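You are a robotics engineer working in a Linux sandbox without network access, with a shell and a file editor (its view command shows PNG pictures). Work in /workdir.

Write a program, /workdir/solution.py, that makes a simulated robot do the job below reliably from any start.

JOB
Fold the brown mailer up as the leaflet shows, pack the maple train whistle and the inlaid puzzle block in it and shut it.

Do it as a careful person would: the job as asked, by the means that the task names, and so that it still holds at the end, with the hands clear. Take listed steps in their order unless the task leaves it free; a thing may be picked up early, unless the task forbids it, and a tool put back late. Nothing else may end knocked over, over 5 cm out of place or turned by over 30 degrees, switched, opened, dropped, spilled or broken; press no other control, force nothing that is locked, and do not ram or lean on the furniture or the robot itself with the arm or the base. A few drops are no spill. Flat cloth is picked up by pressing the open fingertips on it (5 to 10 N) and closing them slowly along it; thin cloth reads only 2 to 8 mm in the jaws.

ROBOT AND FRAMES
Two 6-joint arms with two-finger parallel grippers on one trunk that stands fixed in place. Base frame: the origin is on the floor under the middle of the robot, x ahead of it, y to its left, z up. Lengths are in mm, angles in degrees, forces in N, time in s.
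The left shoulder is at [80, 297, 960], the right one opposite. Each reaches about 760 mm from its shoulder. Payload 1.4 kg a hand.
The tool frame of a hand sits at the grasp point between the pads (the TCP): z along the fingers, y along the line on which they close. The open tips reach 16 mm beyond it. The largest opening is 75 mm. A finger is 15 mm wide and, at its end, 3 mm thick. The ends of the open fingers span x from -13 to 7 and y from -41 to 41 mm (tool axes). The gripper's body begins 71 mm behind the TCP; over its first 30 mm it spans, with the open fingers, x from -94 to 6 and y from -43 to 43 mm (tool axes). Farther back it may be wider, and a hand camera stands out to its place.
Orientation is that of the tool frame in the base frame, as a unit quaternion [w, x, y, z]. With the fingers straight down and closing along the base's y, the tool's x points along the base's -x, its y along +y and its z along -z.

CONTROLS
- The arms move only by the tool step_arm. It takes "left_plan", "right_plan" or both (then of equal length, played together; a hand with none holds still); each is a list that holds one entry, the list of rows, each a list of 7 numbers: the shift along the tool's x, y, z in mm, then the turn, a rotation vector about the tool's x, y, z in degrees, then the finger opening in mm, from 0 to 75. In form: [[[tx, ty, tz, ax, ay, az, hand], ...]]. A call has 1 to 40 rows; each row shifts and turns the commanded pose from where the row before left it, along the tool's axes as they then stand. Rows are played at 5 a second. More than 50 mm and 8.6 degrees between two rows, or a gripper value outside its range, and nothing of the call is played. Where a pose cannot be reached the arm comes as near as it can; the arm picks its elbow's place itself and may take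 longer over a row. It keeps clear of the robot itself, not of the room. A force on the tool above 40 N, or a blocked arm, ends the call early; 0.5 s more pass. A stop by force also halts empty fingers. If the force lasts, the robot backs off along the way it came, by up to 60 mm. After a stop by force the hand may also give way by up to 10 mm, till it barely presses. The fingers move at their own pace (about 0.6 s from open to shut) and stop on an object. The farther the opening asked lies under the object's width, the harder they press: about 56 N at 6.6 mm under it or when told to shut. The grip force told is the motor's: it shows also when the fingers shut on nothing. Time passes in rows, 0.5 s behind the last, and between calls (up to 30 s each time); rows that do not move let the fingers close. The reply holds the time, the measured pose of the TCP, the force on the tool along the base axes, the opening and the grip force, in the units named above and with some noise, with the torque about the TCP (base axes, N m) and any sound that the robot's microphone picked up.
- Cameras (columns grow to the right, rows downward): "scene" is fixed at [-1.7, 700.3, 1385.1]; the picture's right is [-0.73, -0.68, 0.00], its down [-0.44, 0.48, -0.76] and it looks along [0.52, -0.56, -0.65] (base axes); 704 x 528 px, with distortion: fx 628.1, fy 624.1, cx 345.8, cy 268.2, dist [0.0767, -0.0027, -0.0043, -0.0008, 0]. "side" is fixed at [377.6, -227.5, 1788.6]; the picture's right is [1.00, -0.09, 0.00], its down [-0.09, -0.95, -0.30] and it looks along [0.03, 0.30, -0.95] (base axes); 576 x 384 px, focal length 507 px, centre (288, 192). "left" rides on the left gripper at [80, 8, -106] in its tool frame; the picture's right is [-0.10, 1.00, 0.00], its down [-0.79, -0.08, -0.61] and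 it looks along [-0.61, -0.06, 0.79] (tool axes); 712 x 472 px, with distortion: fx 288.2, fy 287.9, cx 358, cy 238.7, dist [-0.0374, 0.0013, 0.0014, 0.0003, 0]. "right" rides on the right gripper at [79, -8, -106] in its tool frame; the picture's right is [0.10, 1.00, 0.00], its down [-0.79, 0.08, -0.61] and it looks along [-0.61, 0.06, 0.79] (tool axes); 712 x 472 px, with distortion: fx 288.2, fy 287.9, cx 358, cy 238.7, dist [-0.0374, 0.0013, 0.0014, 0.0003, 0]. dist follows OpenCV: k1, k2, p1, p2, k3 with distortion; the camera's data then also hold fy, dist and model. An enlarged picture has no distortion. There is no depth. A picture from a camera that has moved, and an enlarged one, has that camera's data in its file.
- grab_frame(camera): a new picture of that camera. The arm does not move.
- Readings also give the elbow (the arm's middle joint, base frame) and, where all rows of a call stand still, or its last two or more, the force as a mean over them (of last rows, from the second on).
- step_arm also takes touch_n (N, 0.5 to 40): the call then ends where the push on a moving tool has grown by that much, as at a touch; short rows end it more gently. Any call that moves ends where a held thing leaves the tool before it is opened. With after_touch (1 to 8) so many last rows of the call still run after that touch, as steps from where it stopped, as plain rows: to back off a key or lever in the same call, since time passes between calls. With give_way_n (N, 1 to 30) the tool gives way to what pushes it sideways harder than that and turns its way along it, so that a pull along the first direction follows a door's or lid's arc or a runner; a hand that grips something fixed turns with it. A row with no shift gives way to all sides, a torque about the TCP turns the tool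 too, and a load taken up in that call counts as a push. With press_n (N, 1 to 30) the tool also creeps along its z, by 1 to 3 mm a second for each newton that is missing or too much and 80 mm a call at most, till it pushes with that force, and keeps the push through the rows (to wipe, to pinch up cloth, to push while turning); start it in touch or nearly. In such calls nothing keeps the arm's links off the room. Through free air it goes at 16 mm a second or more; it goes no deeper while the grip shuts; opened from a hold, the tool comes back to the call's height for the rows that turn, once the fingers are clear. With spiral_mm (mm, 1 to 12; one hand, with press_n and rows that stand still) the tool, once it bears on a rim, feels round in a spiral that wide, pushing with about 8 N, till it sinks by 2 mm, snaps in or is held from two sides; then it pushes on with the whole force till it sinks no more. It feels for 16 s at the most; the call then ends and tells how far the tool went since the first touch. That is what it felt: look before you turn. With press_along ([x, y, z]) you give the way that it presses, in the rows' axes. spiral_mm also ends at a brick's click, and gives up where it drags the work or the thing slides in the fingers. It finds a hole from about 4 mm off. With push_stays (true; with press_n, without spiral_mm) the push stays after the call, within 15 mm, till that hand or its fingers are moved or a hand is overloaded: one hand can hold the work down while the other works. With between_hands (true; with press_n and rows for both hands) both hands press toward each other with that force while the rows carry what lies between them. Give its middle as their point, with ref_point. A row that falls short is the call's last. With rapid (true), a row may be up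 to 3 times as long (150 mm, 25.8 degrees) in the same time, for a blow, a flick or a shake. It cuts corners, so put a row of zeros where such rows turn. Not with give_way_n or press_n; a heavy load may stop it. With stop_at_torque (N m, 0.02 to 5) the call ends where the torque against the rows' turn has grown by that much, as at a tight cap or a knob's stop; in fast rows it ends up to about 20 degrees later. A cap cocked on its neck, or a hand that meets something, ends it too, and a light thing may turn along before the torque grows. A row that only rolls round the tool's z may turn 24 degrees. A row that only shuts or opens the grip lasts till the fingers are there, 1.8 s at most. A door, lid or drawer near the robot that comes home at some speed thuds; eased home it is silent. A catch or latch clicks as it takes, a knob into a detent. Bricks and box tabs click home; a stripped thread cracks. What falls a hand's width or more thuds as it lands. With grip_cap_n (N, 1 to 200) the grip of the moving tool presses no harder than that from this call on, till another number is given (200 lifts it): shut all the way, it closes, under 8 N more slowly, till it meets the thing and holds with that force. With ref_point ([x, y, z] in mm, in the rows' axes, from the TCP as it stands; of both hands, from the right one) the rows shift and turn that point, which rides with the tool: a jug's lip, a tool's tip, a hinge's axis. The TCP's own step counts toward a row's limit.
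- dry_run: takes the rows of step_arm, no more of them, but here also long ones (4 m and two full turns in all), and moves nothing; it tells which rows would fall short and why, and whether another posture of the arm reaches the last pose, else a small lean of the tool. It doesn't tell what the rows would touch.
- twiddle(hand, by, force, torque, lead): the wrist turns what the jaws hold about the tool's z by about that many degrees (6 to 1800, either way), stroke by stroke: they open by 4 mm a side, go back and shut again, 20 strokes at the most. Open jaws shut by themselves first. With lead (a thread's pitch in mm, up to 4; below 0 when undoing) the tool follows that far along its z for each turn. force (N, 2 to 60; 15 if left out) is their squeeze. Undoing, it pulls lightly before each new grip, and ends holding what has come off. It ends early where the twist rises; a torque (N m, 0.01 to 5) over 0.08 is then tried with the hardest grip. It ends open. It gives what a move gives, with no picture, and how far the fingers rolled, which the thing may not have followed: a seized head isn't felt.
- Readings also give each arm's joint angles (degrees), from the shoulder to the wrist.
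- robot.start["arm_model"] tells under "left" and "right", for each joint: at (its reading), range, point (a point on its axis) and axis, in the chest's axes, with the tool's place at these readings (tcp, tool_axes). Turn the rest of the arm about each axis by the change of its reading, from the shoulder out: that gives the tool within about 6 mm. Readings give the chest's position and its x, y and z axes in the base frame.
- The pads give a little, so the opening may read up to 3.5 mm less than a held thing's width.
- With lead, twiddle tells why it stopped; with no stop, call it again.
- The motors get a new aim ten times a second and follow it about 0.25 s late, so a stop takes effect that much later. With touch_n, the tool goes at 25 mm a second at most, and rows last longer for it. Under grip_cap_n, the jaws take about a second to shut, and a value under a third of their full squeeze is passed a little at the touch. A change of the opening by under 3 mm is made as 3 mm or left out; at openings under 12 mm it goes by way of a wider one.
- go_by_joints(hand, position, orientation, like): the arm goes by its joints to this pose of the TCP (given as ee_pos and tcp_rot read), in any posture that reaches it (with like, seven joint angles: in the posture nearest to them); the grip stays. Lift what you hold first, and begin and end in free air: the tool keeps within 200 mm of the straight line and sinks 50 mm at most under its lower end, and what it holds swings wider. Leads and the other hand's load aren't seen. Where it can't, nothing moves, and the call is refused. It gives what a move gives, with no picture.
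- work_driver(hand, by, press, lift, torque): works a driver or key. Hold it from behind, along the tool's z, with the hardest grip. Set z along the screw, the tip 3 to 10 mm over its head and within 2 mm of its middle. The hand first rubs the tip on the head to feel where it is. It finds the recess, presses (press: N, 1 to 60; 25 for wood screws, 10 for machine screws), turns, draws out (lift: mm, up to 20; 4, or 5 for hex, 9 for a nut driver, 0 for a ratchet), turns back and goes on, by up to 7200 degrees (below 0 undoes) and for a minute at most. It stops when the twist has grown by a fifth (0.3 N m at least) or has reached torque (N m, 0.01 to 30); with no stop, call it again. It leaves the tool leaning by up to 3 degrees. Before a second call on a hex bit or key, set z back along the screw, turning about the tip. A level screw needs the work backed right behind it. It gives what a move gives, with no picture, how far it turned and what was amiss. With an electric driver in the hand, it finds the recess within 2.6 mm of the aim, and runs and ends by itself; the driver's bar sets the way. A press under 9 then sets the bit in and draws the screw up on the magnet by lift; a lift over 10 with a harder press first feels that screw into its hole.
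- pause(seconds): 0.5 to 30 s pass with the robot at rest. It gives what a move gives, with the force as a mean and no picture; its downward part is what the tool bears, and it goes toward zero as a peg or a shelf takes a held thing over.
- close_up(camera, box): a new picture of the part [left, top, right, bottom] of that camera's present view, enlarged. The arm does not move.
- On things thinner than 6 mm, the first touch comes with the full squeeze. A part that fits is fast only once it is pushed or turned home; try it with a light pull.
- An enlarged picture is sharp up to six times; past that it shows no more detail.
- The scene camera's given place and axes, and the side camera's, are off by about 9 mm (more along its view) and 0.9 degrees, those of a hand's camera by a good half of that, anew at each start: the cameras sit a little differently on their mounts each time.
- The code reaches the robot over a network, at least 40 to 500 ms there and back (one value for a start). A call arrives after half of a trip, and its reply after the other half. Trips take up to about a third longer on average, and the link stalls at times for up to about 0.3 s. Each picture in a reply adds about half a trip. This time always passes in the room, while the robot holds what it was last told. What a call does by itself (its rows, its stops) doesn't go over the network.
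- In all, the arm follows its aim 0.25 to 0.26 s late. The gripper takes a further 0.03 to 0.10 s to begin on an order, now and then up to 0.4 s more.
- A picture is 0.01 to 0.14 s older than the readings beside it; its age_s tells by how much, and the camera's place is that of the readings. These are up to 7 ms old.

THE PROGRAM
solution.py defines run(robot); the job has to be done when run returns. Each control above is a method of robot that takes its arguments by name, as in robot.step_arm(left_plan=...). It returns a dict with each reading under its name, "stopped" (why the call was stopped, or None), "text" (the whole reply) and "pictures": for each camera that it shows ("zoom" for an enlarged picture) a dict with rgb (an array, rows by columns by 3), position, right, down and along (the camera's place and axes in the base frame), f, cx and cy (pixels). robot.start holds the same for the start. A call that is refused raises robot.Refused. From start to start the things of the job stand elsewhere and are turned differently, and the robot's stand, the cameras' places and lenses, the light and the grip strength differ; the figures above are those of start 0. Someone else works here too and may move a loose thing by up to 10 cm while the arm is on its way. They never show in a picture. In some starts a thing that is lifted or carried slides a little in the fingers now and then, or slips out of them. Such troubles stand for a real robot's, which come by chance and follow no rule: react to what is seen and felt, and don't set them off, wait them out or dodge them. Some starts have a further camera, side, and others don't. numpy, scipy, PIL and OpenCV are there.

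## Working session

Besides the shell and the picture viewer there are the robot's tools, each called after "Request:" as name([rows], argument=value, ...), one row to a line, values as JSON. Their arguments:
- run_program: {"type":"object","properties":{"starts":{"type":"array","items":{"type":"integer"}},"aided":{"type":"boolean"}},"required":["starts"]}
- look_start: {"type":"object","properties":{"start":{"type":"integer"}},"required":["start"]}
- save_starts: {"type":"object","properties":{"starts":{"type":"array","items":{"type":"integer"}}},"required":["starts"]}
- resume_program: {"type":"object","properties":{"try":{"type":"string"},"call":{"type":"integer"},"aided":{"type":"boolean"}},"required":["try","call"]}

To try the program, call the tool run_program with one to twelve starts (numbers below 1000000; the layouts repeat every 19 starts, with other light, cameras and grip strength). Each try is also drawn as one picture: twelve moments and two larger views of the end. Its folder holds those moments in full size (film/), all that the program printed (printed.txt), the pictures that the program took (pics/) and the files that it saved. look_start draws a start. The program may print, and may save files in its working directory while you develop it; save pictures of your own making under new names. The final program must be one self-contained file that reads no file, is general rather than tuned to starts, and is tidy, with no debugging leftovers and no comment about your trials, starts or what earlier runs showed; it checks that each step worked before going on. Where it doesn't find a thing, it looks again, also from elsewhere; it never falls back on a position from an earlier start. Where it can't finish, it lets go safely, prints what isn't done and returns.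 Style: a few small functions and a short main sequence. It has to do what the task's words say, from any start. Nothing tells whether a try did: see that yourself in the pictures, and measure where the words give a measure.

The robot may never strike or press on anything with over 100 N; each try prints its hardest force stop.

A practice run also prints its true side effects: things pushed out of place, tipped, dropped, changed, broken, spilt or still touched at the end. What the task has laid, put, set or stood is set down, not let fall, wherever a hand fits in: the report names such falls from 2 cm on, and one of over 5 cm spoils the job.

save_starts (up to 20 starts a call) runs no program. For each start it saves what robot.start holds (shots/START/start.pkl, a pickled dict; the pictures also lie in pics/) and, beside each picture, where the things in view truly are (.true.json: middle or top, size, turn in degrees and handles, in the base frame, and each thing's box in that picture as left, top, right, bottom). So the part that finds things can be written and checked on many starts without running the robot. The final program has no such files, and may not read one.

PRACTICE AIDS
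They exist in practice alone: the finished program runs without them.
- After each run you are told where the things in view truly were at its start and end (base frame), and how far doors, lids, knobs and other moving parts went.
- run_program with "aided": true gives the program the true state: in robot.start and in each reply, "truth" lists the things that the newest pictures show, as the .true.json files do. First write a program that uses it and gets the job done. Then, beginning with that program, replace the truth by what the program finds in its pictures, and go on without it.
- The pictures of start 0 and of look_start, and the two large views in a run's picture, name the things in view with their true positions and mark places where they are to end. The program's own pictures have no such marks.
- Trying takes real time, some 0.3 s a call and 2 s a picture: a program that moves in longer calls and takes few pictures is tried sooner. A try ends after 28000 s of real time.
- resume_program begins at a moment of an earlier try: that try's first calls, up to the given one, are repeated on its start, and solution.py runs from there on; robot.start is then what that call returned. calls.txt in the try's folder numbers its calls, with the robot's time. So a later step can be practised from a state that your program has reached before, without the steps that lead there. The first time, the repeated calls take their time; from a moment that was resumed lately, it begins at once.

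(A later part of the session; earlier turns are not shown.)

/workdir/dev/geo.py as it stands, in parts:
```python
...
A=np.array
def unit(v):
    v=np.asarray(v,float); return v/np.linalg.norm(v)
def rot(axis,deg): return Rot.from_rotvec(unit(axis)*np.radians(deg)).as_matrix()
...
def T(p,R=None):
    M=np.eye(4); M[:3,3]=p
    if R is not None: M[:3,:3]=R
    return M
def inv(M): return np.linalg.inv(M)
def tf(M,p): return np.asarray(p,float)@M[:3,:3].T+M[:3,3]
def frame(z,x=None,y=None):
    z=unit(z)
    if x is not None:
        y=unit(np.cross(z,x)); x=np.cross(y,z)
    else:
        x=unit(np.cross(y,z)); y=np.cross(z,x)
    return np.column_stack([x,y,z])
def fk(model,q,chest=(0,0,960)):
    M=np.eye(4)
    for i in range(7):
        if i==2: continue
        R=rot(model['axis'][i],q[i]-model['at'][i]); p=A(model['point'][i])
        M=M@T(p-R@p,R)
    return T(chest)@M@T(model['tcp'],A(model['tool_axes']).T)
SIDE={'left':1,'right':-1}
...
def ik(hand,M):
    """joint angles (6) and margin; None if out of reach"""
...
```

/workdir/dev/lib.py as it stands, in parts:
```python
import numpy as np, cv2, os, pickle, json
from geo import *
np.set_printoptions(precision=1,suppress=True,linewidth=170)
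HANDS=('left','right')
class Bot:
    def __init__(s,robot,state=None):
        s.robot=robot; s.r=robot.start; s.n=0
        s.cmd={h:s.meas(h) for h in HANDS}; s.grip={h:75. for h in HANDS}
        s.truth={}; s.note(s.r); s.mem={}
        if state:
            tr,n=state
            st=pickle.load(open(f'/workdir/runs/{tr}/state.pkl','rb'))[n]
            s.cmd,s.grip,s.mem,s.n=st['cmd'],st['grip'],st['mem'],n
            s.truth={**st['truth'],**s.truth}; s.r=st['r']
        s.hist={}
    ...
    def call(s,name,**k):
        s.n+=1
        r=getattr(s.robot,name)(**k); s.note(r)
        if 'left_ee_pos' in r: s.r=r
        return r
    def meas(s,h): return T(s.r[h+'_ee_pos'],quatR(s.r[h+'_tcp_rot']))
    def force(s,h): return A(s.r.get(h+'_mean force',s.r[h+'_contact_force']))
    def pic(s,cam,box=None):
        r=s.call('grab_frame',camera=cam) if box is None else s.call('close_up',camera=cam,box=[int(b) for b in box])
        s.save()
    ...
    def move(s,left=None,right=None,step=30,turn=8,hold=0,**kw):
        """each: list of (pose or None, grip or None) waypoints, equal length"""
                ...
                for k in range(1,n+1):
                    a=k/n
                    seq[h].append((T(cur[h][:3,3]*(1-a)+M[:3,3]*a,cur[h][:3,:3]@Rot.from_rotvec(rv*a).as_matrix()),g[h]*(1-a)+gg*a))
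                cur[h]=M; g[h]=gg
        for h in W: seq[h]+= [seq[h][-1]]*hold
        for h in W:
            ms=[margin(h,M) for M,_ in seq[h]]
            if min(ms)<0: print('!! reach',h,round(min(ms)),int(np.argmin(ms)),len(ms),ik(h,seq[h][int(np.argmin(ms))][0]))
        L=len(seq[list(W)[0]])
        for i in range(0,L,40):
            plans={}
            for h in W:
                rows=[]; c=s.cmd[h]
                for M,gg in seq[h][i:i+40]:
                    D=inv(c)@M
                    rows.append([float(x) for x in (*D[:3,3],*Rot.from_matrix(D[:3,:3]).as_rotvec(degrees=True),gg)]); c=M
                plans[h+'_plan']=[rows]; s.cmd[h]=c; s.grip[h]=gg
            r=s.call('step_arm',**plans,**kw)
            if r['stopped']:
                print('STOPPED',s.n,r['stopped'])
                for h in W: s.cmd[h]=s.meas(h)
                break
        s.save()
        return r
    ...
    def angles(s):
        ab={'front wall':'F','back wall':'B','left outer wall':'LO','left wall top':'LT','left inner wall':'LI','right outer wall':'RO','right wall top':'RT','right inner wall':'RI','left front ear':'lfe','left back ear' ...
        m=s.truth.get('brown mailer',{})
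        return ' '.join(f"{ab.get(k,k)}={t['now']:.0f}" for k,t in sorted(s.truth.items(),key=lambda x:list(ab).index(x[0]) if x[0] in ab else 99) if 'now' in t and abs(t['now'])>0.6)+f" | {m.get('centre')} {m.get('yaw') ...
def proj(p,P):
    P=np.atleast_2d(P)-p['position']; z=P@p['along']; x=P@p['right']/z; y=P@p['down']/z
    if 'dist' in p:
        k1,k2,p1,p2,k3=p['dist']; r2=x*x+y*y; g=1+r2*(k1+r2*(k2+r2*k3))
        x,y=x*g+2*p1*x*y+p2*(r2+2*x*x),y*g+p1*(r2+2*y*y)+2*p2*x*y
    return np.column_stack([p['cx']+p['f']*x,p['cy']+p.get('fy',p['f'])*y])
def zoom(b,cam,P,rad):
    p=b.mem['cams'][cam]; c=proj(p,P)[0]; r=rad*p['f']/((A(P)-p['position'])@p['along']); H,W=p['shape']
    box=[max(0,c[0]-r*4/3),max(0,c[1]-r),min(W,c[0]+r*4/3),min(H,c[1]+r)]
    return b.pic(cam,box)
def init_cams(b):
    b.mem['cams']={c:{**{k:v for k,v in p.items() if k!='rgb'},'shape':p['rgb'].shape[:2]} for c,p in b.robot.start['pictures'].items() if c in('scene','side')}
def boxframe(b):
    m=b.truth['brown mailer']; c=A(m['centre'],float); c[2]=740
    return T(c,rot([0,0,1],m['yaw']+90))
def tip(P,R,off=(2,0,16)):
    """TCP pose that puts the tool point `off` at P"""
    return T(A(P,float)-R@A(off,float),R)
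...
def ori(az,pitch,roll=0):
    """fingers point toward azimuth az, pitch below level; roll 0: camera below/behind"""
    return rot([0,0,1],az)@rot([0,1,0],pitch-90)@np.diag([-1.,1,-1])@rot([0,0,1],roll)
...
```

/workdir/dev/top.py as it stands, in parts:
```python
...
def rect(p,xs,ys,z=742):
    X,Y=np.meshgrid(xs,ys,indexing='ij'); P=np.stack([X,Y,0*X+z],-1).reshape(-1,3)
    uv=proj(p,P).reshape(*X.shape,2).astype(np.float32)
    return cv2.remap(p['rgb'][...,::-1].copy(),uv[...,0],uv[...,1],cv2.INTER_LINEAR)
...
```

View /workdir/my/m.png

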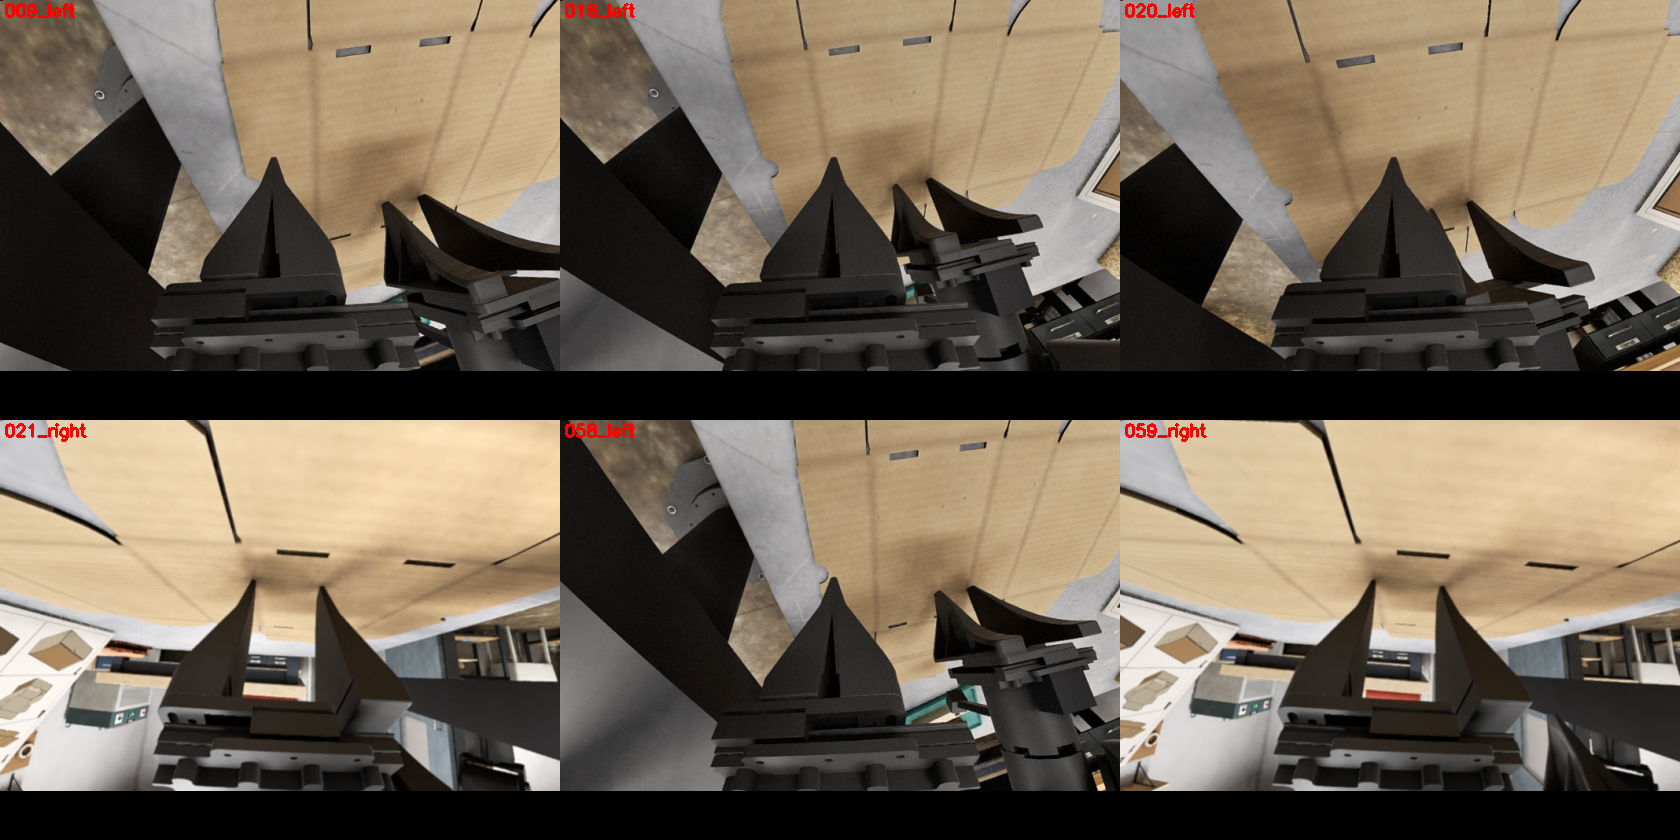

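```bash
cd /workdir; python3 - << 'EOF'
import re
s=open('dev/lib.py').read()
s=s.replace("""        if 'left_ee_pos' in r: s.r=r
""","""        if 'left_ee_pos' in r: s.r=r
        if name not in('grab_frame','close_up'):
            for l in r['text'].split('\\n'):
                if not re.match(r'(time|left_|right_|chest|(left|right) joints allow)',l): print('   >>',s.n,l[:300])
""").replace("import numpy as np, cv2, os, pickle, json","import numpy as np, cv2, os, pickle, json, re")
open('dev/lib.py','w').write(s)
import pickle,sys
sys.path.insert(0,'dev')
st=pickle.load(open('runs/012_start11/state.pkl','rb'))
for n in (4,5,6,14,15):
    print(n,[l for l in st[n]['r']['text'].split('\n') if not re.match(r'(time|left_|right_|chest|(left|right) joints allow)',l)], st[n]['r']['left_joint angles'], st[n]['r']['left_ee_pos'])
from lib import *
# joint-space errors under load
for tr,ns,h in (('007_start11',(3,6,8),'right'),('008_start11',(21,),'right'),('008_start11',(23,24,25,26,28,30),'left'),('012_start11',(3,),'right'),('009_start11',(35,37,47,57),'left')):
    st=pickle.load(open(f'runs/{tr}/state.pkl','rb'))
    d=pickle.load(open(f'shots/11/start.pkl','rb'))
    for n in ns:
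        r=st[n]['r']; q=A(r[h+'_joint angles']); qc=ik(h,st[n]['cmd'][h]); F=A(r[h+'_mean force']); tq=A(r[h+'_wrist_torque'])
        M=fk(d['arm_model'][h],q); tau=[]
        for i in (0,1,3,4,5,6):
            q2=q.copy(); q2[i]+=0.01; M2=fk(d['arm_model'][h],q2)
            tau.append(((M2[:3,3]-M[:3,3])/1000@F+Rot.from_matrix(M2[:3,:3]@M[:3,:3].T).as_rotvec()@tq)/np.radians(0.01))
        print(tr,n,h,'dq',(q[[0,1,3,4,5,6]]-qc).round(2).tolist(),'tau',np.round(tau,2).tolist())
EOF
```

```text
4 ["left hand out of reach, approached as far as the arm can: row 4 (row 4: the arm would meet the robot's body; short by 26.0 mm and 0.0 degrees)"] [61.4, 14.0, 0.0, 135.1, 23.4, 99.8, -34.9] [228.8, 101.0, 800.1]
5 ["left hand out of reach, approached as far as the arm can: row 1 (row 1: the arm would meet the robot's body; short by 21.0 mm and 0.0 degrees)"] [61.4, 14.0, 0.0, 135.2, 23.4, 99.8, -34.9] [228.7, 101.0, 800.1]
6 [] [55.8, 17.4, 0.0, 131.0, 23.4, 99.7, -40.5] [262.8, 101.2, 799.2]
14 [] [45.9, 25.0, 0.0, 116.2, 29.6, 98.3, -50.5] [339.0, 94.4, 810.9]
15 [] [46.0, 25.2, 0.0, 116.4, 28.5, 98.2, -50.5] [340.5, 92.3, 809.1]
007_start11 3 right dq [-0.24, -0.6, 0.16, -0.28, -0.33, -0.58] tau [-0.1, -0.38, -0.21, -0.0, 0.02, -0.03]
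007_start11 6 right dq [-0.14, -1.4, -0.24, 0.93, -0.33, -0.48] tau [-0.22, -1.68, -0.45, 0.28, 0.03, -0.03]
007_start11 8 right dq [-0.24, -2.77, -0.47, 2.52, -0.33, -0.48] tau [-0.01, -3.57, -1.15, 0.41, 0.01, -0.05]
008_start11 21 right dq [-0.24, -4.18, -0.61, 3.97, -0.23, -0.48] tau [-0.07, -5.09, -0.82, 1.15, 0.01, -0.02]
008_start11 23 left dq [-1.33, -0.64, -0.79, 0.15, 2.22, -0.13] tau [-1.96, -1.64, -1.55, -0.46, 0.66, -0.05]
008_start11 24 left dq [-1.8, -0.69, -0.92, 0.23, 2.82, -0.07] tau [-2.5, -1.96, -1.44, -0.23, 0.92, -0.02]
008_start11 25 left dq [-2.07, -0.76, -1.14, 0.52, 3.81, -0.13] tau [-2.75, -2.3, -1.68, -0.29, 1.03, -0.07]
008_start11 26 left dq [-2.25, -1.04, -1.04, 0.6, 4.89, 0.01] tau [-3.07, -2.27, -1.71, -0.32, 1.26, -0.04]
008_start11 28 left dq [-2.25, -0.28, -0.9, -0.29, 4.99, 0.01] tau [-2.76, -1.33, -1.42, -0.49, 1.21, -0.04]
008_start11 30 left dq [-0.15, 0.06, -0.65, -0.19, 0.89, 0.01] tau [-0.62, -0.33, -0.78, -0.47, 0.37, -0.13]
012_start11 3 right dq [-0.35, -4.24, -0.72, 2.25, -1.36, 0.05] tau [-0.56, -5.23, -0.94, 0.55, -0.5, 0.2]
009_start11 35 left dq [-1.43, -0.88, -1.02, 0.64, 1.98, -0.35] tau [-1.97, -1.88, -1.56, -0.22, 0.56, -0.11]
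009_start11 37 left dq [-2.24, -0.85, -1.2, 0.72, 3.37, -0.96] tau [-2.81, -2.56, -2.06, -0.31, 0.9, -0.22]
009_start11 47 left dq [-2.47, -0.96, -0.45, 0.39, 1.61, -0.61] tau [-3.02, -1.97, -1.88, -0.43, 0.64, -0.13]
009_start11 57 left dq [-3.02, -0.79, -0.97, 1.03, 2.12, -0.63] tau [-4.05, -2.25, -2.11, -0.4, 0.66, -0.11]
```

View /workdir/runs/012_start11/film.png

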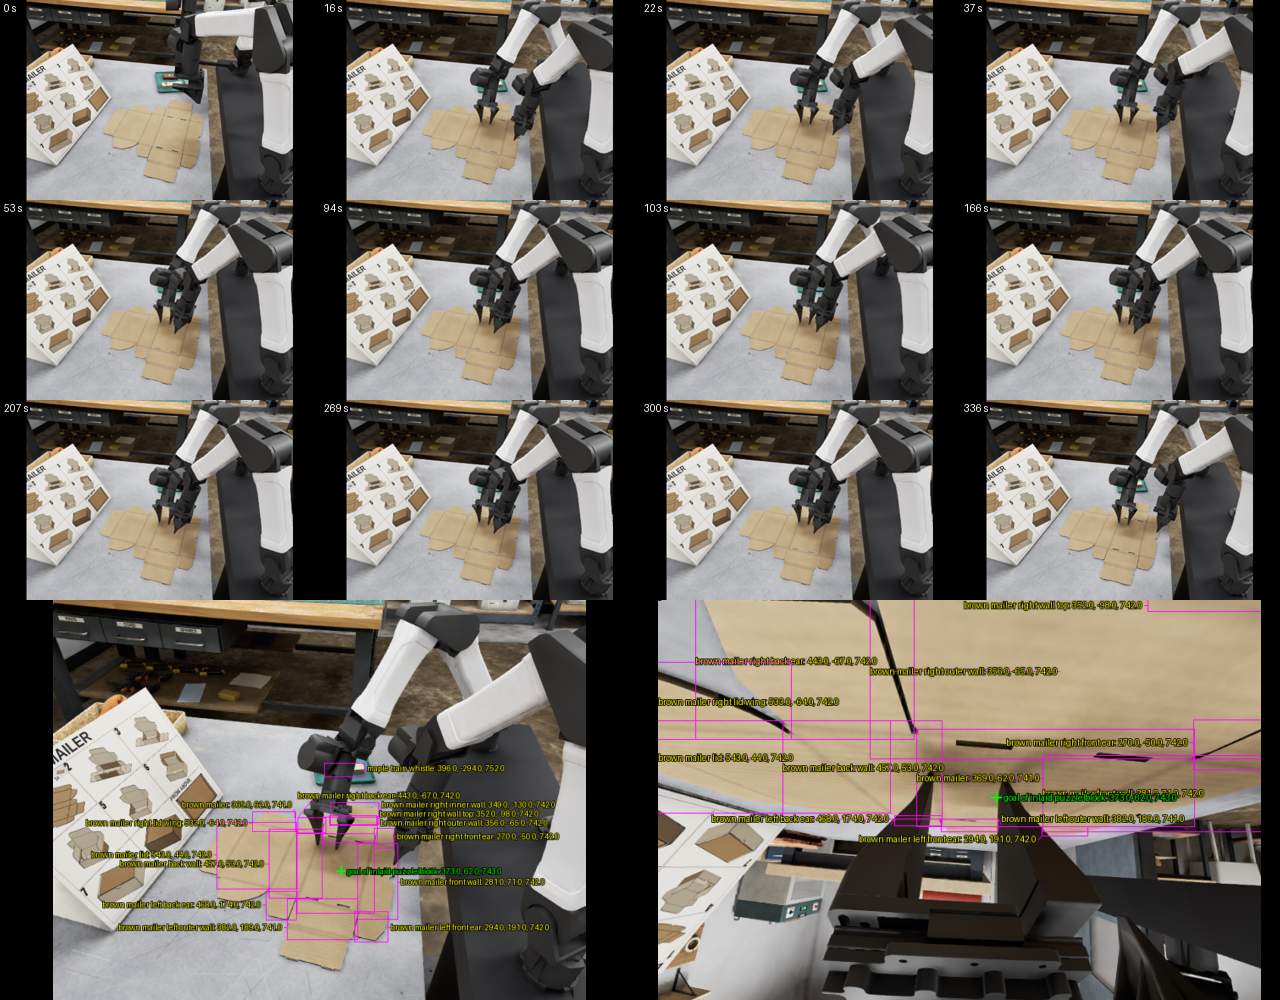

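```bash
cd /workdir; cat > /workdir/solution.py << 'EOF'
import sys; sys.path.insert(0,'/workdir/dev')
from lib import *
def run(robot):
    b=Bot(robot); init_cams(b); B=boxframe(b)
    b.move(left=T([300,500,1000],ori(30,90)),right=T([250,-450,1000],ori(-30,90)))
    ps=[]
    for x,y,r in ((80,0,260),(-60,130,85),(60,130,85),(200,80,100),(0,190,75),(-60,0,85),(200,-80,100),(0,-150,100)):
        ps.append(zoom(b,'side',tf(B,[x,y,3]),r))
    pickle.dump((ps,B),open('ps.pkl','wb'))
    # probe the body
    for h,y in (('left',300),('left',100),('right',-100)):
      for pitch,az,roll in ((90,0,0),(90,0,90*SIDE[h]),(90,0,-90*SIDE[h]),(60,0,0),(75,0,-90*SIDE[h]),(60,0,-90*SIDE[h])):
        M0=T([360,y,760],ori(az,pitch,roll)); D=inv(b.cmd[h])@M0
        rows=[[*D[:3,3],*Rot.from_matrix(D[:3,:3]).as_rotvec(degrees=True),0]]+[[*(M0[:3,:3].T@[-10,0,0]),0,0,0,0]]*26
        r=robot.dry_run(**{h+'_plan':[[[float(x) for x in row] for row in rows]]})
        m=re.search(r'\(row (\d+): ([^;]*)',r['text'])
        print(h,y,pitch,roll,(360-10*(int(m[1])-1),m[2]) if m else r['text'])
EOF
```

```text
(no output)
```

Request:
run_program(starts=[16], aided=true)

```text
start 16: the program ran to its end; ended at 7 s after 27 calls; force stops 0; side effects: none; picture: runs/013_start16/film.png
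truly, at the start (base frame, mm): brown mailer middle [325.0, 108.0, 741.0], turned -86.0 degrees; maple train whistle middle [295.0, -268.0, 752.0], turned -96.0 degrees; brown mailer inside top [329.0, 108.0, 743.0], turned -86.0 degrees; inlaid puzzle block middle [381.0, -283.0, 752.0], turned -103.0 degrees; brown mailer front wall middle [237.0, 102.0, 741.0], turned to 0.0 degrees (shut 90.0, open 0.0); brown mailer right inner wall middle [338.0, -85.0, 741.0], turned to 0.0 degrees (shut 90.0, open 0.0); brown mailer right front ear middle [246.0, -19.0, 741.0], turned to -0.0 degrees (shut 90.0, open 0.0); order tray middle [340.0, -276.0, 746.0], turned -99.0 degrees; brown mailer right wall top middle [336.0, -52.0, 741.0], turned to 0.0 degrees (shut 90.0, open 0.0); brown mailer left front ear middle [230.0, 223.0, 741.0], turned to -0.0 degrees (shut 90.0, open 0.0); brown mailer right outer wall middle [334.0, -20.0, 741.0], turned to -0.0 degrees (shut 90.0, open 0.0); brown mailer left outer wall middle [316.0, 236.0, 741.0], turned to -0.0 degrees (shut 90.0, open 0.0); brown mailer back wall middle [413.0, 114.0, 741.0], turned to -0.0 degrees (shut 90.0, open 0.0); brown mailer left wall top middle [314.0, 269.0, 741.0], turned to 0.0 degrees (shut 90.0, open 0.0); brown mailer right back ear middle [420.0, -7.0, 741.0], turned to 0.0 degrees (shut 90.0, open 0.0); brown mailer left back ear middle [404.0, 235.0, 741.0], turned to 0.0 degrees (shut 90.0, open 0.0)
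truly, at the end (base frame, mm): brown mailer middle [325.0, 108.0, 741.0], turned -86.0 degrees; maple train whistle middle [295.0, -268.0, 752.0], turned -96.0 degrees; brown mailer inside top [329.0, 108.0, 743.0], turned -86.0 degrees; inlaid puzzle block middle [381.0, -283.0, 752.0], turned -103.0 degrees; order tray middle [340.0, -276.0, 746.0], turned -99.0 degrees; brown mailer left inner wall middle [312.0, 301.0, 741.0], turned to 0.0 degrees (shut 90.0, open 0.0); brown mailer left wall top middle [314.0, 269.0, 741.0], turned to 0.0 degrees (shut 90.0, open 0.0); brown mailer left outer wall middle [316.0, 236.0, 741.0], turned to -0.0 degrees (shut 90.0, open 0.0); brown mailer left back ear middle [404.0, 235.0, 741.0], turned to 0.0 degrees (shut 90.0, open 0.0); brown mailer left front ear middle [230.0, 223.0, 741.0], turned to -0.0 degrees (shut 90.0, open 0.0); brown mailer left lid wing middle [494.0, 228.0, 741.0], turned to 0.0 degrees (shut 90.0, open 0.0)
truly, parts that move: brown mailer front wall turns from 90 (shut) to 0 (open) degrees: 0 at the start, 0 to 0 on the way, 0 at the end; brown mailer right inner wall turns from 90 (shut) to 0 (open) degrees: 0 at the start, 0 to 0 on the way, 0 at the end; brown mailer right front ear turns from 90 (shut) to 0 (open) degrees: -0 at the start, -0 to -0 on the way, -0 at the end; brown mailer right wall top turns from 90 (shut) to 0 (open) degrees: 0 at the start, 0 to 0 on the way, 0 at the end; brown mailer left front ear turns from 90 (shut) to 0 (open) degrees: -0 at the start, -0 to -0 on the way, -0 at the end; brown mailer right outer wall turns from 90 (shut) to 0 (open) degrees: -0 at the start, -0 to -0 on the way, -0 at the end; brown mailer left outer wall turns from 90 (shut) to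 0 (open) degrees: -0 at the start, -0 to -0 on the way, -0 at the end; brown mailer back wall turns from 90 (shut) to 0 (open) degrees: -0 at the start, -0 to -0 on the way, -0 at the end
left 300 90 0 (200, "the arm would meet the robot's body")
left 300 90 90 (220, "the arm would meet the robot's body")
left 300 90 -90 (220, "the arm would meet the robot's body")
left 300 60 0 (310, "the arm would meet the robot's body")
left 300 75 -90 (240, "the arm would meet the robot's body")
left 300 60 -90 (270, 'joint 3 at its end (1 is at the shoulder)')
left 100 90 0 (160, "the arm would meet the robot's body")
left 100 90 90 (220, "the arm would meet the robot's body")
left 100 90 -90 (340, 'joint 6 at its end (1 is at the shoulder)')
left 100 60 0 (310, "the arm would meet the robot's body")
left 100 75 -90 (360, 'joint 6 at its end (1 is at the shoulder)')
left 100 60 -90 (360, 'joint 6 at its end (1 is at the shoulder)')
right -100 90 0 (160, "the arm would meet the robot's body")
right -100 90 -90 (220, "the arm would meet the robot's body")
right -100 90 90 (340, 'joint 6 at its end (1 is at the shoulder)')
right -100 60 0 (310, "the arm would meet the robot's body")
right -100 75 90 (360, 'joint 6 at its end (1 is at the shoulder)')
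right -100 60 90 (360, 'joint 6 at its end (1 is at the shoulder)')
```

```bash
cd /workdir; python3 - << 'EOF'
import sys,glob; sys.path.insert(0,'/workdir/dev')
from lib import *
run=glob.glob('runs/013*')[0]
ps,B=pickle.load(open(run+'/ps.pkl','rb'))
k=3.5
xs=np.arange(300,-135,-1/k); ys=np.arange(245,-245,-1/k)
X,Y=np.meshgrid(xs,ys,indexing='ij'); P=tf(B,np.stack([X,Y,0*X+3],-1).reshape(-1,3))
out=None
for p in sorted(ps,key=lambda p:p['f']):
    uv=proj(p,P).reshape(*X.shape,2).astype(np.float32)
    im=cv2.remap(p['rgb'][...,::-1].copy(),uv[...,0],uv[...,1],cv2.INTER_CUBIC)
    ok=(uv[...,0]>2)&(uv[...,1]>2)&(uv[...,0]<p['rgb'].shape[1]-3)&(uv[...,1]<p['rgb'].shape[0]-3)
    if out is None: out=im
    else: out[ok]=im[ok]
cv2.imwrite('my/rect.png',out)
EOF
```

```text
(no output)
```

View /workdir/my/rect.png

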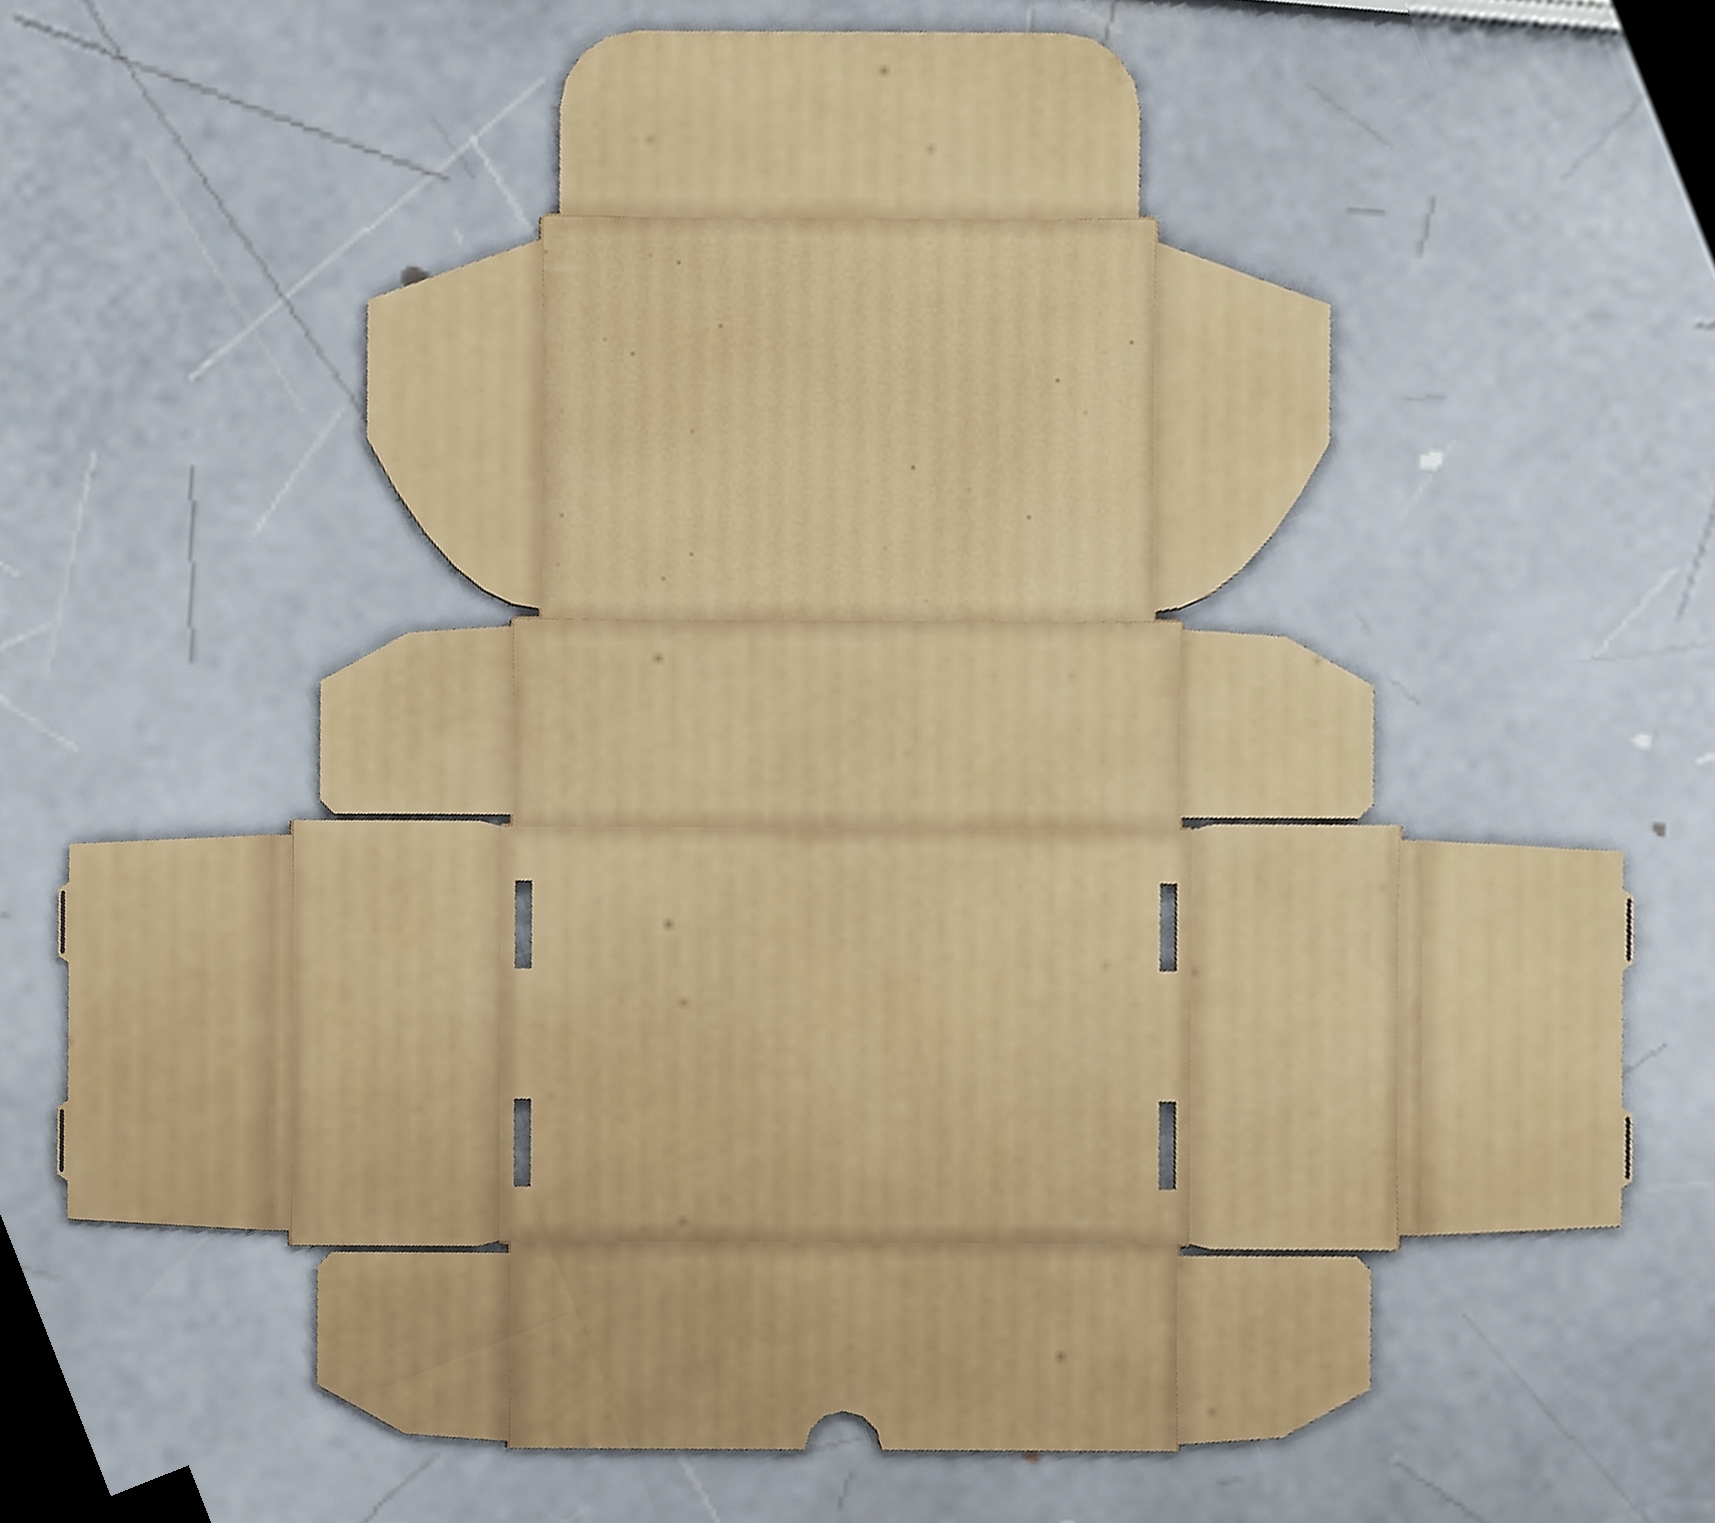

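```bash
cd /workdir
cat >> dev/geo.py << 'EOF'
UP=A([0,0,1.])
def links(hand,q):
    """points and axes of the six joints, and the tool's pose"""
    s=SIDE[hand]; az=np.radians(-s*q[0]); f=A([np.cos(az),np.sin(az),0]); n=np.cross(UP,f)
    d=lambda a: f*np.sin(np.radians(a))+UP*np.cos(np.radians(a))
    O=A([60,300*s,960.]); S=O+20*f; E=S+264*d(q[1]); a2=q[1]+q[2]; P=E+60*d(a2-90)+245*d(a2); a3=a2+q[3]; W=P+74*d(a3)
    yaw=np.radians(s*(q[4]-90)); z=d(a3)*np.cos(yaw)+n*np.sin(yaw)
    R=frame(z,x=d(a3+90))@rot(UP,-s*q[5])
    return A([O,S,E,P,W,W]),A([-s*UP,n,n,n,s*d(a3-90),-s*z]),T(W-R@[-44,0,-166.3],R)
KP=A([80,80,80,12,12,12.])
def pushing(hand,M,F,at):
    """command under which the tool rests at M and exerts force F at the point `at`"""
    q=ik(hand,M)
    if q is None: return M
    P,ax,_=links(hand,q); tau=np.cross(ax,(A(at)-P)/1000)@A(F,float)
    return links(hand,q+np.degrees(tau/KP))[2]
EOF
cat > dev/model.py << 'EOF'
from geo import *
import cv2
from scipy.spatial import ConvexHull, cKDTree
from scipy.spatial.distance import cdist
def mir(p): return [(x,-y) for x,y in p][::-1]
def sym(p): return p+mir(p)
EAR=[(62,95),(116,95),(114,125.5),(100,150.3),(66,150.3),(62,147)]
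PAN={'base':(None,None,None,sym([(59,98.2),(-59,98.2)])),
 'F':('base',(-59,0),(0,1),sym([(-59,95.7),(-118.3,95.7)])),
 'B':('base',(59,0),(0,-1),sym([(118.5,95.7),(59,95.7)])),
 'lid':('B',(118.3,0),(0,-1),sym([(233.7,88),(118.5,88)])),
 'tuck':('lid',(233.7,0),(0,-1),sym([(286.5,60),(284,71),(276,80),(264,82.7),(233.7,82.7)]))}
for s,k in ((1,'L'),(-1,'R')):
    m=(lambda p:p) if s>0 else mir
    PAN[k+'O']=('base',(0,98.2*s),(s,0),m([(60.6,98.2),(60.6,157.5),(-60.6,157.5),(-60.6,98.2)]))
    PAN[k+'T']=(k+'O',(0,157.3*s),(s,0),m([(56.6,157.3),(56.6,164),(-56.6,164),(-56.6,157.3)]))
    PAN[k+'I']=(k+'T',(0,164*s),(s,0),m([(56.3,164),(53.6,222),(-53.6,222),(-56.3,164)]))
    PAN[k+'f']=('F',(0,95*s),(s,0),m([(-x,y) for x,y in EAR][::-1]))
    PAN[k+'b']=('B',(0,95*s),(s,0),m(EAR))
    PAN[k+'W']=('lid',(0,87.7*s),(s,0),m([(121.5,88),(227,88),(209.5,137.5),(170.5,137.5),(154,129.5),(141,121),(132,113),(126,105),(122.3,96)]))
def frames(ang,B=np.eye(4)):
    out={}
    for k,(par,p,ax,_) in PAN.items():
        if par is None: out[k]=B; continue
        R=rot([*ax,0],ang.get(k,0)); c=A([*p,1.5]); out[k]=out[par]@T(c-R@c,R)
    return out
def hull_points(V,step):
    H=ConvexHull(V); pts=[]
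    for t in H.simplices:
        a,b,c=V[t]; n=max(1,int(np.ceil(max(np.linalg.norm(a-b),np.linalg.norm(a-c),np.linalg.norm(b-c))/step)))
        i,j=np.meshgrid(np.arange(n+1),np.arange(n+1)); ok=i+j<=n
        pts.append(a+np.outer(i[ok]/n,b-a)+np.outer(j[ok]/n,c-a))
    pts=np.vstack(pts); _,u=np.unique(np.round(pts/(step*.7)),axis=0,return_index=True)
    return np.vstack([pts[u],V])
def boxV(x,y,z): return A([(a,b,c) for a in x for b in y for c in z],float)
SEC=[(16,-4,2.3,0),(0,-18,4.5,0),(-13,-30,7,0),(-40,-58,18,1.5),(-52,-90,23,2.5),(-60,-94,26,3),(-71,-94,26,3)]
FINGER=[np.vstack([boxV((x,8),(yi,yo),(z,)) for z,x,yo,yi in SEC[i:i+2]]) for i in range(len(SEC)-1)]
ring=lambda r,z:A([(-44+r*np.cos(a),r*np.sin(a),z) for a in np.arange(12)*np.pi/6])
BODY={'plate':boxV((-94,6),(-43,43),(-71,-92)),'motor':np.vstack([ring(30,-92),ring(30,-195)]),'plug':boxV((-94,-72),(-16,16),(-92,-111)),
      'stalk':boxV((-15,80),(-12,12),(-118,-129)),'cam':boxV((-12,12),(-12,12),(-12,12))@rot([0,1,0],-37.5).T+[87,0,-118]}
FP=np.vstack([hull_points(V,3 if i<3 else 5) for i,V in enumerate(FINGER)]); BP={k:hull_points(V*A([1,1.6 if k=='cam' else 1,1]),8) for k,V in BODY.items()}
def gripper_parts(g): return {'f+':FP+[0,g/2,0],'f-':(FP+[0,g/2,0])*[1,-1,1],**BP}
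def spheres(hand,q):
    P,ax,M=links(hand,q); O,S,E,Pp,W,_=P; n=ax[1]; ya=ax[4]*SIDE[hand]
    fo=unit(Pp-E); a=rot(n,13.77)@fo; K=Pp-245*a
    out=[]
    for u,v,r in ((S,E,40),(E,K,42),(K,Pp,35),(Pp-20*n,Pp+20*n,36),(W+25*ya,W+50*ya,36),(Pp,W+50*ya,30)):
        for t in np.linspace(0,1,int(np.linalg.norm(u-v)/20)+2): out.append([*(u+(v-u)*t),r])
    return A(out)
def robot_cloud(hand,M,g,coarse=True):
    pts=np.vstack(list(gripper_parts(g).values()))
    if coarse: pts=pts[::5]
    q=ik(hand,M); S=spheres(hand,q) if q is not None else np.zeros((0,4))
    return tf(M,pts),S
def arm_gap(Ml,gl,Mr,gr):
    (pl,sl),(pr,sr)=robot_cloud('left',Ml,gl),robot_cloud('right',Mr,gr)
    d=cKDTree(pl).query(pr)[0].min()
    for p,s in ((pl,sr),(pr,sl)):
        if len(s): d=min(d,(cdist(p,s[:,:3])-s[:,3]).min())
    if len(sl) and len(sr): d=min(d,(cdist(sl[:,:3],sr[:,:3])-sl[:,3:]-sr[:,3]).min())
    return d
def body_gap(hand,M):
    p,s=robot_cloud(hand,M,75); s=s[-14:]
    f=lambda p:np.where((p[:,0]<160)&(p[:,2]<868),np.maximum(p[:,0]-160,p[:,2]-868),np.hypot(np.maximum(p[:,0]-160,0),np.maximum(p[:,2]-868,0)))
    return min(f(p).min(),(f(s)-s[:,3]).min() if len(s) else 999)
def panel_dist(k,Fk,pts):
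    """signed distance of points to panel k"""
    L=tf(inv(Fk),pts); V=A(PAN[k][3],float); E=np.roll(V,-1,0)-V; N=np.column_stack([E[:,1],-E[:,0]]); N/=np.linalg.norm(N,axis=1)[:,None]
    if ((V.mean(0)-V[0])@N[0])>0: N=-N
    d2=((L[:,None,:2]-V)*N).sum(2).max(1); dz=np.abs(L[:,2]-1.5)-1.5
    return np.where((d2<0)&(dz<0),np.maximum(d2,dz),np.hypot(np.maximum(d2,0),np.maximum(dz,0)))
def box_gaps(M,g,ang,B=np.eye(4),hand=None,lim=12):
    Fs=frames(ang,B); out={}
    for part,pts in gripper_parts(g).items():
        W=tf(M,pts)
        for k in PAN:
            d=panel_dist(k,Fs[k],W); i=d.argmin()
            if d[i]<lim and d[i]<out.get(k,(99,))[0]: out[k]=(round(float(d[i]),1),part,pts[i].round().astype(int).tolist())
        z=tf(inv(B),W)[:,2].min()
        if z<lim and z<out.get('table',(99,))[0]: out['table']=(round(float(z),1),part)
    if hand and ik(hand,M) is not None:
        S=spheres(hand,ik(hand,M))
        for k in PAN:
            d=(panel_dist(k,Fs[k],S[:,:3])-S[:,3]).min()
            if d<lim: out[k+'/arm']=round(float(d))
    return out
def draw(ang,B,hands,eye,size=460,span=520,centre=(20,0,60)):
    """orthographic z-buffer-free sketch; hands: {hand:(M,g)}"""
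    v=-unit(eye); r=unit(np.cross(v,[0,0,1.] if abs(v[2])<.99 else [1,0,0])); d=np.cross(v,r); Rb=B[:3,:3]; v,r,d=Rb@v,Rb@r,Rb@d; c=tf(B,centre)
    P=[];C=[]
    for k,Fk in frames(ang,B).items():
        V=A(PAN[k][3],float); lo,hi=V.min(0),V.max(0); G=np.stack(np.meshgrid(np.arange(lo[0],hi[0],.7),np.arange(lo[1],hi[1],.7)),-1).reshape(-1,2); G=np.column_stack([G,np.full(len(G),1.5)])
        E=np.roll(V,-1,0)-V; N=np.column_stack([E[:,1],-E[:,0]]); N/=np.linalg.norm(N,axis=1)[:,None]
        if ((V.mean(0)-V[0])@N[0])>0: N=-N
        e=((G[:,None,:2]-V)*N).sum(2).max(1); G=G[e<0]; e=e[e<0]
        sh=.55+.45*abs(Fk[:3,2]@unit([.3,.5,.8])); P.append(tf(Fk,G)); C.append(np.where(e[:,None]>-1.5,A([30,50,70]),A([120,175,215])*sh))
    for h,(M,g) in hands.items():
        col=A([200,110,60] if h=='left' else [70,70,210]); global DENSE
        if 'DENSE' not in globals(): DENSE=(np.vstack([hull_points(V,.9) for V in FINGER]),np.vstack([hull_points(V,1) for V in BODY.values()]))
        pts=np.vstack([DENSE[0]+[0,g/2,0],(DENSE[0]+[0,g/2,0])*[1,-1,1],DENSE[1]]); W=tf(M,pts); P.append(W); C.append(col*np.clip(.75-((W-M[:3,3])@v)[:,None]/250+.12*np.sin(pts[:,2:]/3),.25,1.2))
        q=ik(h,M)
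        if q is not None:
            u=np.random.default_rng(0).normal(size=(1500,3)); u/=np.linalg.norm(u,axis=1)[:,None]
            for s in spheres(h,q)[-22:]: P.append(s[:3]+u*s[3]); C.append(np.tile(col*.8,(len(u),1)))
    P=np.vstack(P)-c; C=np.vstack(C); o=np.argsort(-(P@v)); P=P[o]; C=C[o]
    x=(P@r*size/span+size/2).astype(int); y=(P@d*size/span+size/2).astype(int); ok=(x>=0)&(y>=0)&(x<size)&(y<size)
    im=np.full((size,size,3),235,np.uint8); im[y[ok],x[ok]]=np.clip(C[ok],0,255); return im
EOF
python3 - << 'EOF'
s=open('/workdir/dev/lib.py').read()
s=s.replace("from geo import *","from geo import *\nfrom model import *")
s=s.replace("        L=len(seq[list(W)[0]])\n","""        L=len(seq[list(W)[0]])
        gs=[]
        for i in list(range(0,L,3))+[L-1]:
            x={h:(seq[h][i] if h in W else (s.meas(h),s.grip[h])) for h in HANDS}
            gs.append((round(arm_gap(*x['left'],*x['right'])),round(min(body_gap(h,x[h][0]) for h in W))))
        gs=A(gs).min(0)
        if gs[0]<10 or gs[1]<3: print('!! gap arms/body',s.n+1,gs)
""")
s+='''
def press(h,M,F,off=(2,0,16)): return pushing(h,M,F,tf(M,off))
ABBR={'front wall':'F','back wall':'B','left outer wall':'LO','left wall top':'LT','left inner wall':'LI','right outer wall':'RO','right wall top':'RT','right inner wall':'RI','left front ear':'Lf','left back ear':'Lb','right front ear':'Rf','right back ear':'Rb','lid':'lid','tuck flap':'tuck','left lid wing':'LW','right lid wing':'RW'}
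def true_angles(b): return {ABBR[k]:t['now'] for k,t in b.truth.items() if k in ABBR}
'''
s=s.replace("'left front ear':'lfe','left back ear':'lbe','right front ear':'rfe','right back ear':'rbe'}","'left front ear':'Lf','left back ear':'Lb','right front ear':'Rf','right back ear':'Rb','lid':'lid','tuck flap':'tuck','left lid wing':'LW','right lid wing':'RW'}")
open('/workdir/dev/lib.py','w').write(s)
EOF
cd dev; python3 - << 'EOF'
from lib import *
import time
for h in HANDS:
    q=A([20,30,80,40,120,50.]); P,ax,M=links(h,q); print(ik(h,M))
    for i in range(6):
        q2=q.copy(); q2[i]+=.01; M2=links(h,q2)[2]; assert np.allclose((M2[:3,3]-M[:3,3])/np.radians(.01),np.cross(ax[i],M[:3,3]-P[i]),atol=.3),i
B=T([418,30,740],rot(UP,4))
Mr=B@tip([35,-70,3],ori(80,45,0))
for x,z in ((-125,0),(-60,40),(-18,6)):
  for lean in (0,15,30):
    Ro=rot([1,0,0],-lean)@ori(0,78,-90)
    Ml=B@tip([x,55,z],Ro); t=time.time()
    print(x,lean,ik('left',Ml),round(arm_gap(Ml,0,Mr,40)),round(body_gap('left',Ml)),Ro[:,0],time.time()-t)
print(ik('right',Mr),box_gaps(Mr,40,{'F':170},B))
Ml=B@tip([-18,55,6],ori(0,78,90))
cv2.imwrite('../my/m.png',np.hstack([draw({'F':170},B,{'left':(Ml,0),'right':(Mr,40)},e) for e in ([0,0,1],[-1,0,.5],[0,1,.4])]))
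EOF
```

```text
[ 20.  30.  80.  40. 120.  50.]
[ 20.  30.  80.  40. 120.  50.]
-125 0 [ 43.8  21.6 140.2  10.1  98.9 137.2] 124 44 [-0. -1. -0.] 0.005216836929321289
-125 15 [ 36.3  21.3 151.5 -11.7  86.6 132.4] 134 43 [-0.  -1.   0.3] 0.0048258304595947266
-125 30 [ 28.2  30.  158.9 -36.2  72.3 129.7] 154 42 [-0.  -0.9  0.5] 0.004816293716430664
-60 0 [ 34.8  21.1 126.7  22.9  97.5 128.2] 69 109 [-0. -1. -0.] 0.005247354507446289
-60 15 [ 27.7  18.8 137.2   5.9  83.9 124.3] 94 108 [-0.  -1.   0.3] 0.00493621826171875
-60 30 [ 20.7  22.4 144.8 -12.1  69.  122.6] 123 107 [-0.  -0.9  0.5] 0.004692792892456055
-18 0 [ 30.4  32.  119.5  18.5  96.7 123.8] 24 150 [-0. -1. -0.] 0.004998683929443359
-18 15 [ 23.8  31.  128.9   2.4  82.7 120.5] 57 149 [-0.  -1.   0.3] 0.004657745361328125
-18 30 [ 17.3  35.1 134.9 -13.7  67.7 119.3] 93 137 [-0.  -0.9  0.5] 0.004701137542724609
[ 23.3  45.3 102.3   6.3  51.9 -51.6] {'base': (-1.5, 'f+', [6, 22, 15]), 'F': (7.0, 'f+', [8, 26, -8]), 'Rf': (8.8, 'f+', [8, 26, -10]), 'table': (-1.2, 'f-'), 'B': (2.1, 'f-', [1, -22, 16]), 'RO': (11.2, 'f-', [8, -24, 0]), 'Rb': (9.0, 'f-', [8, -24, 3])}
```

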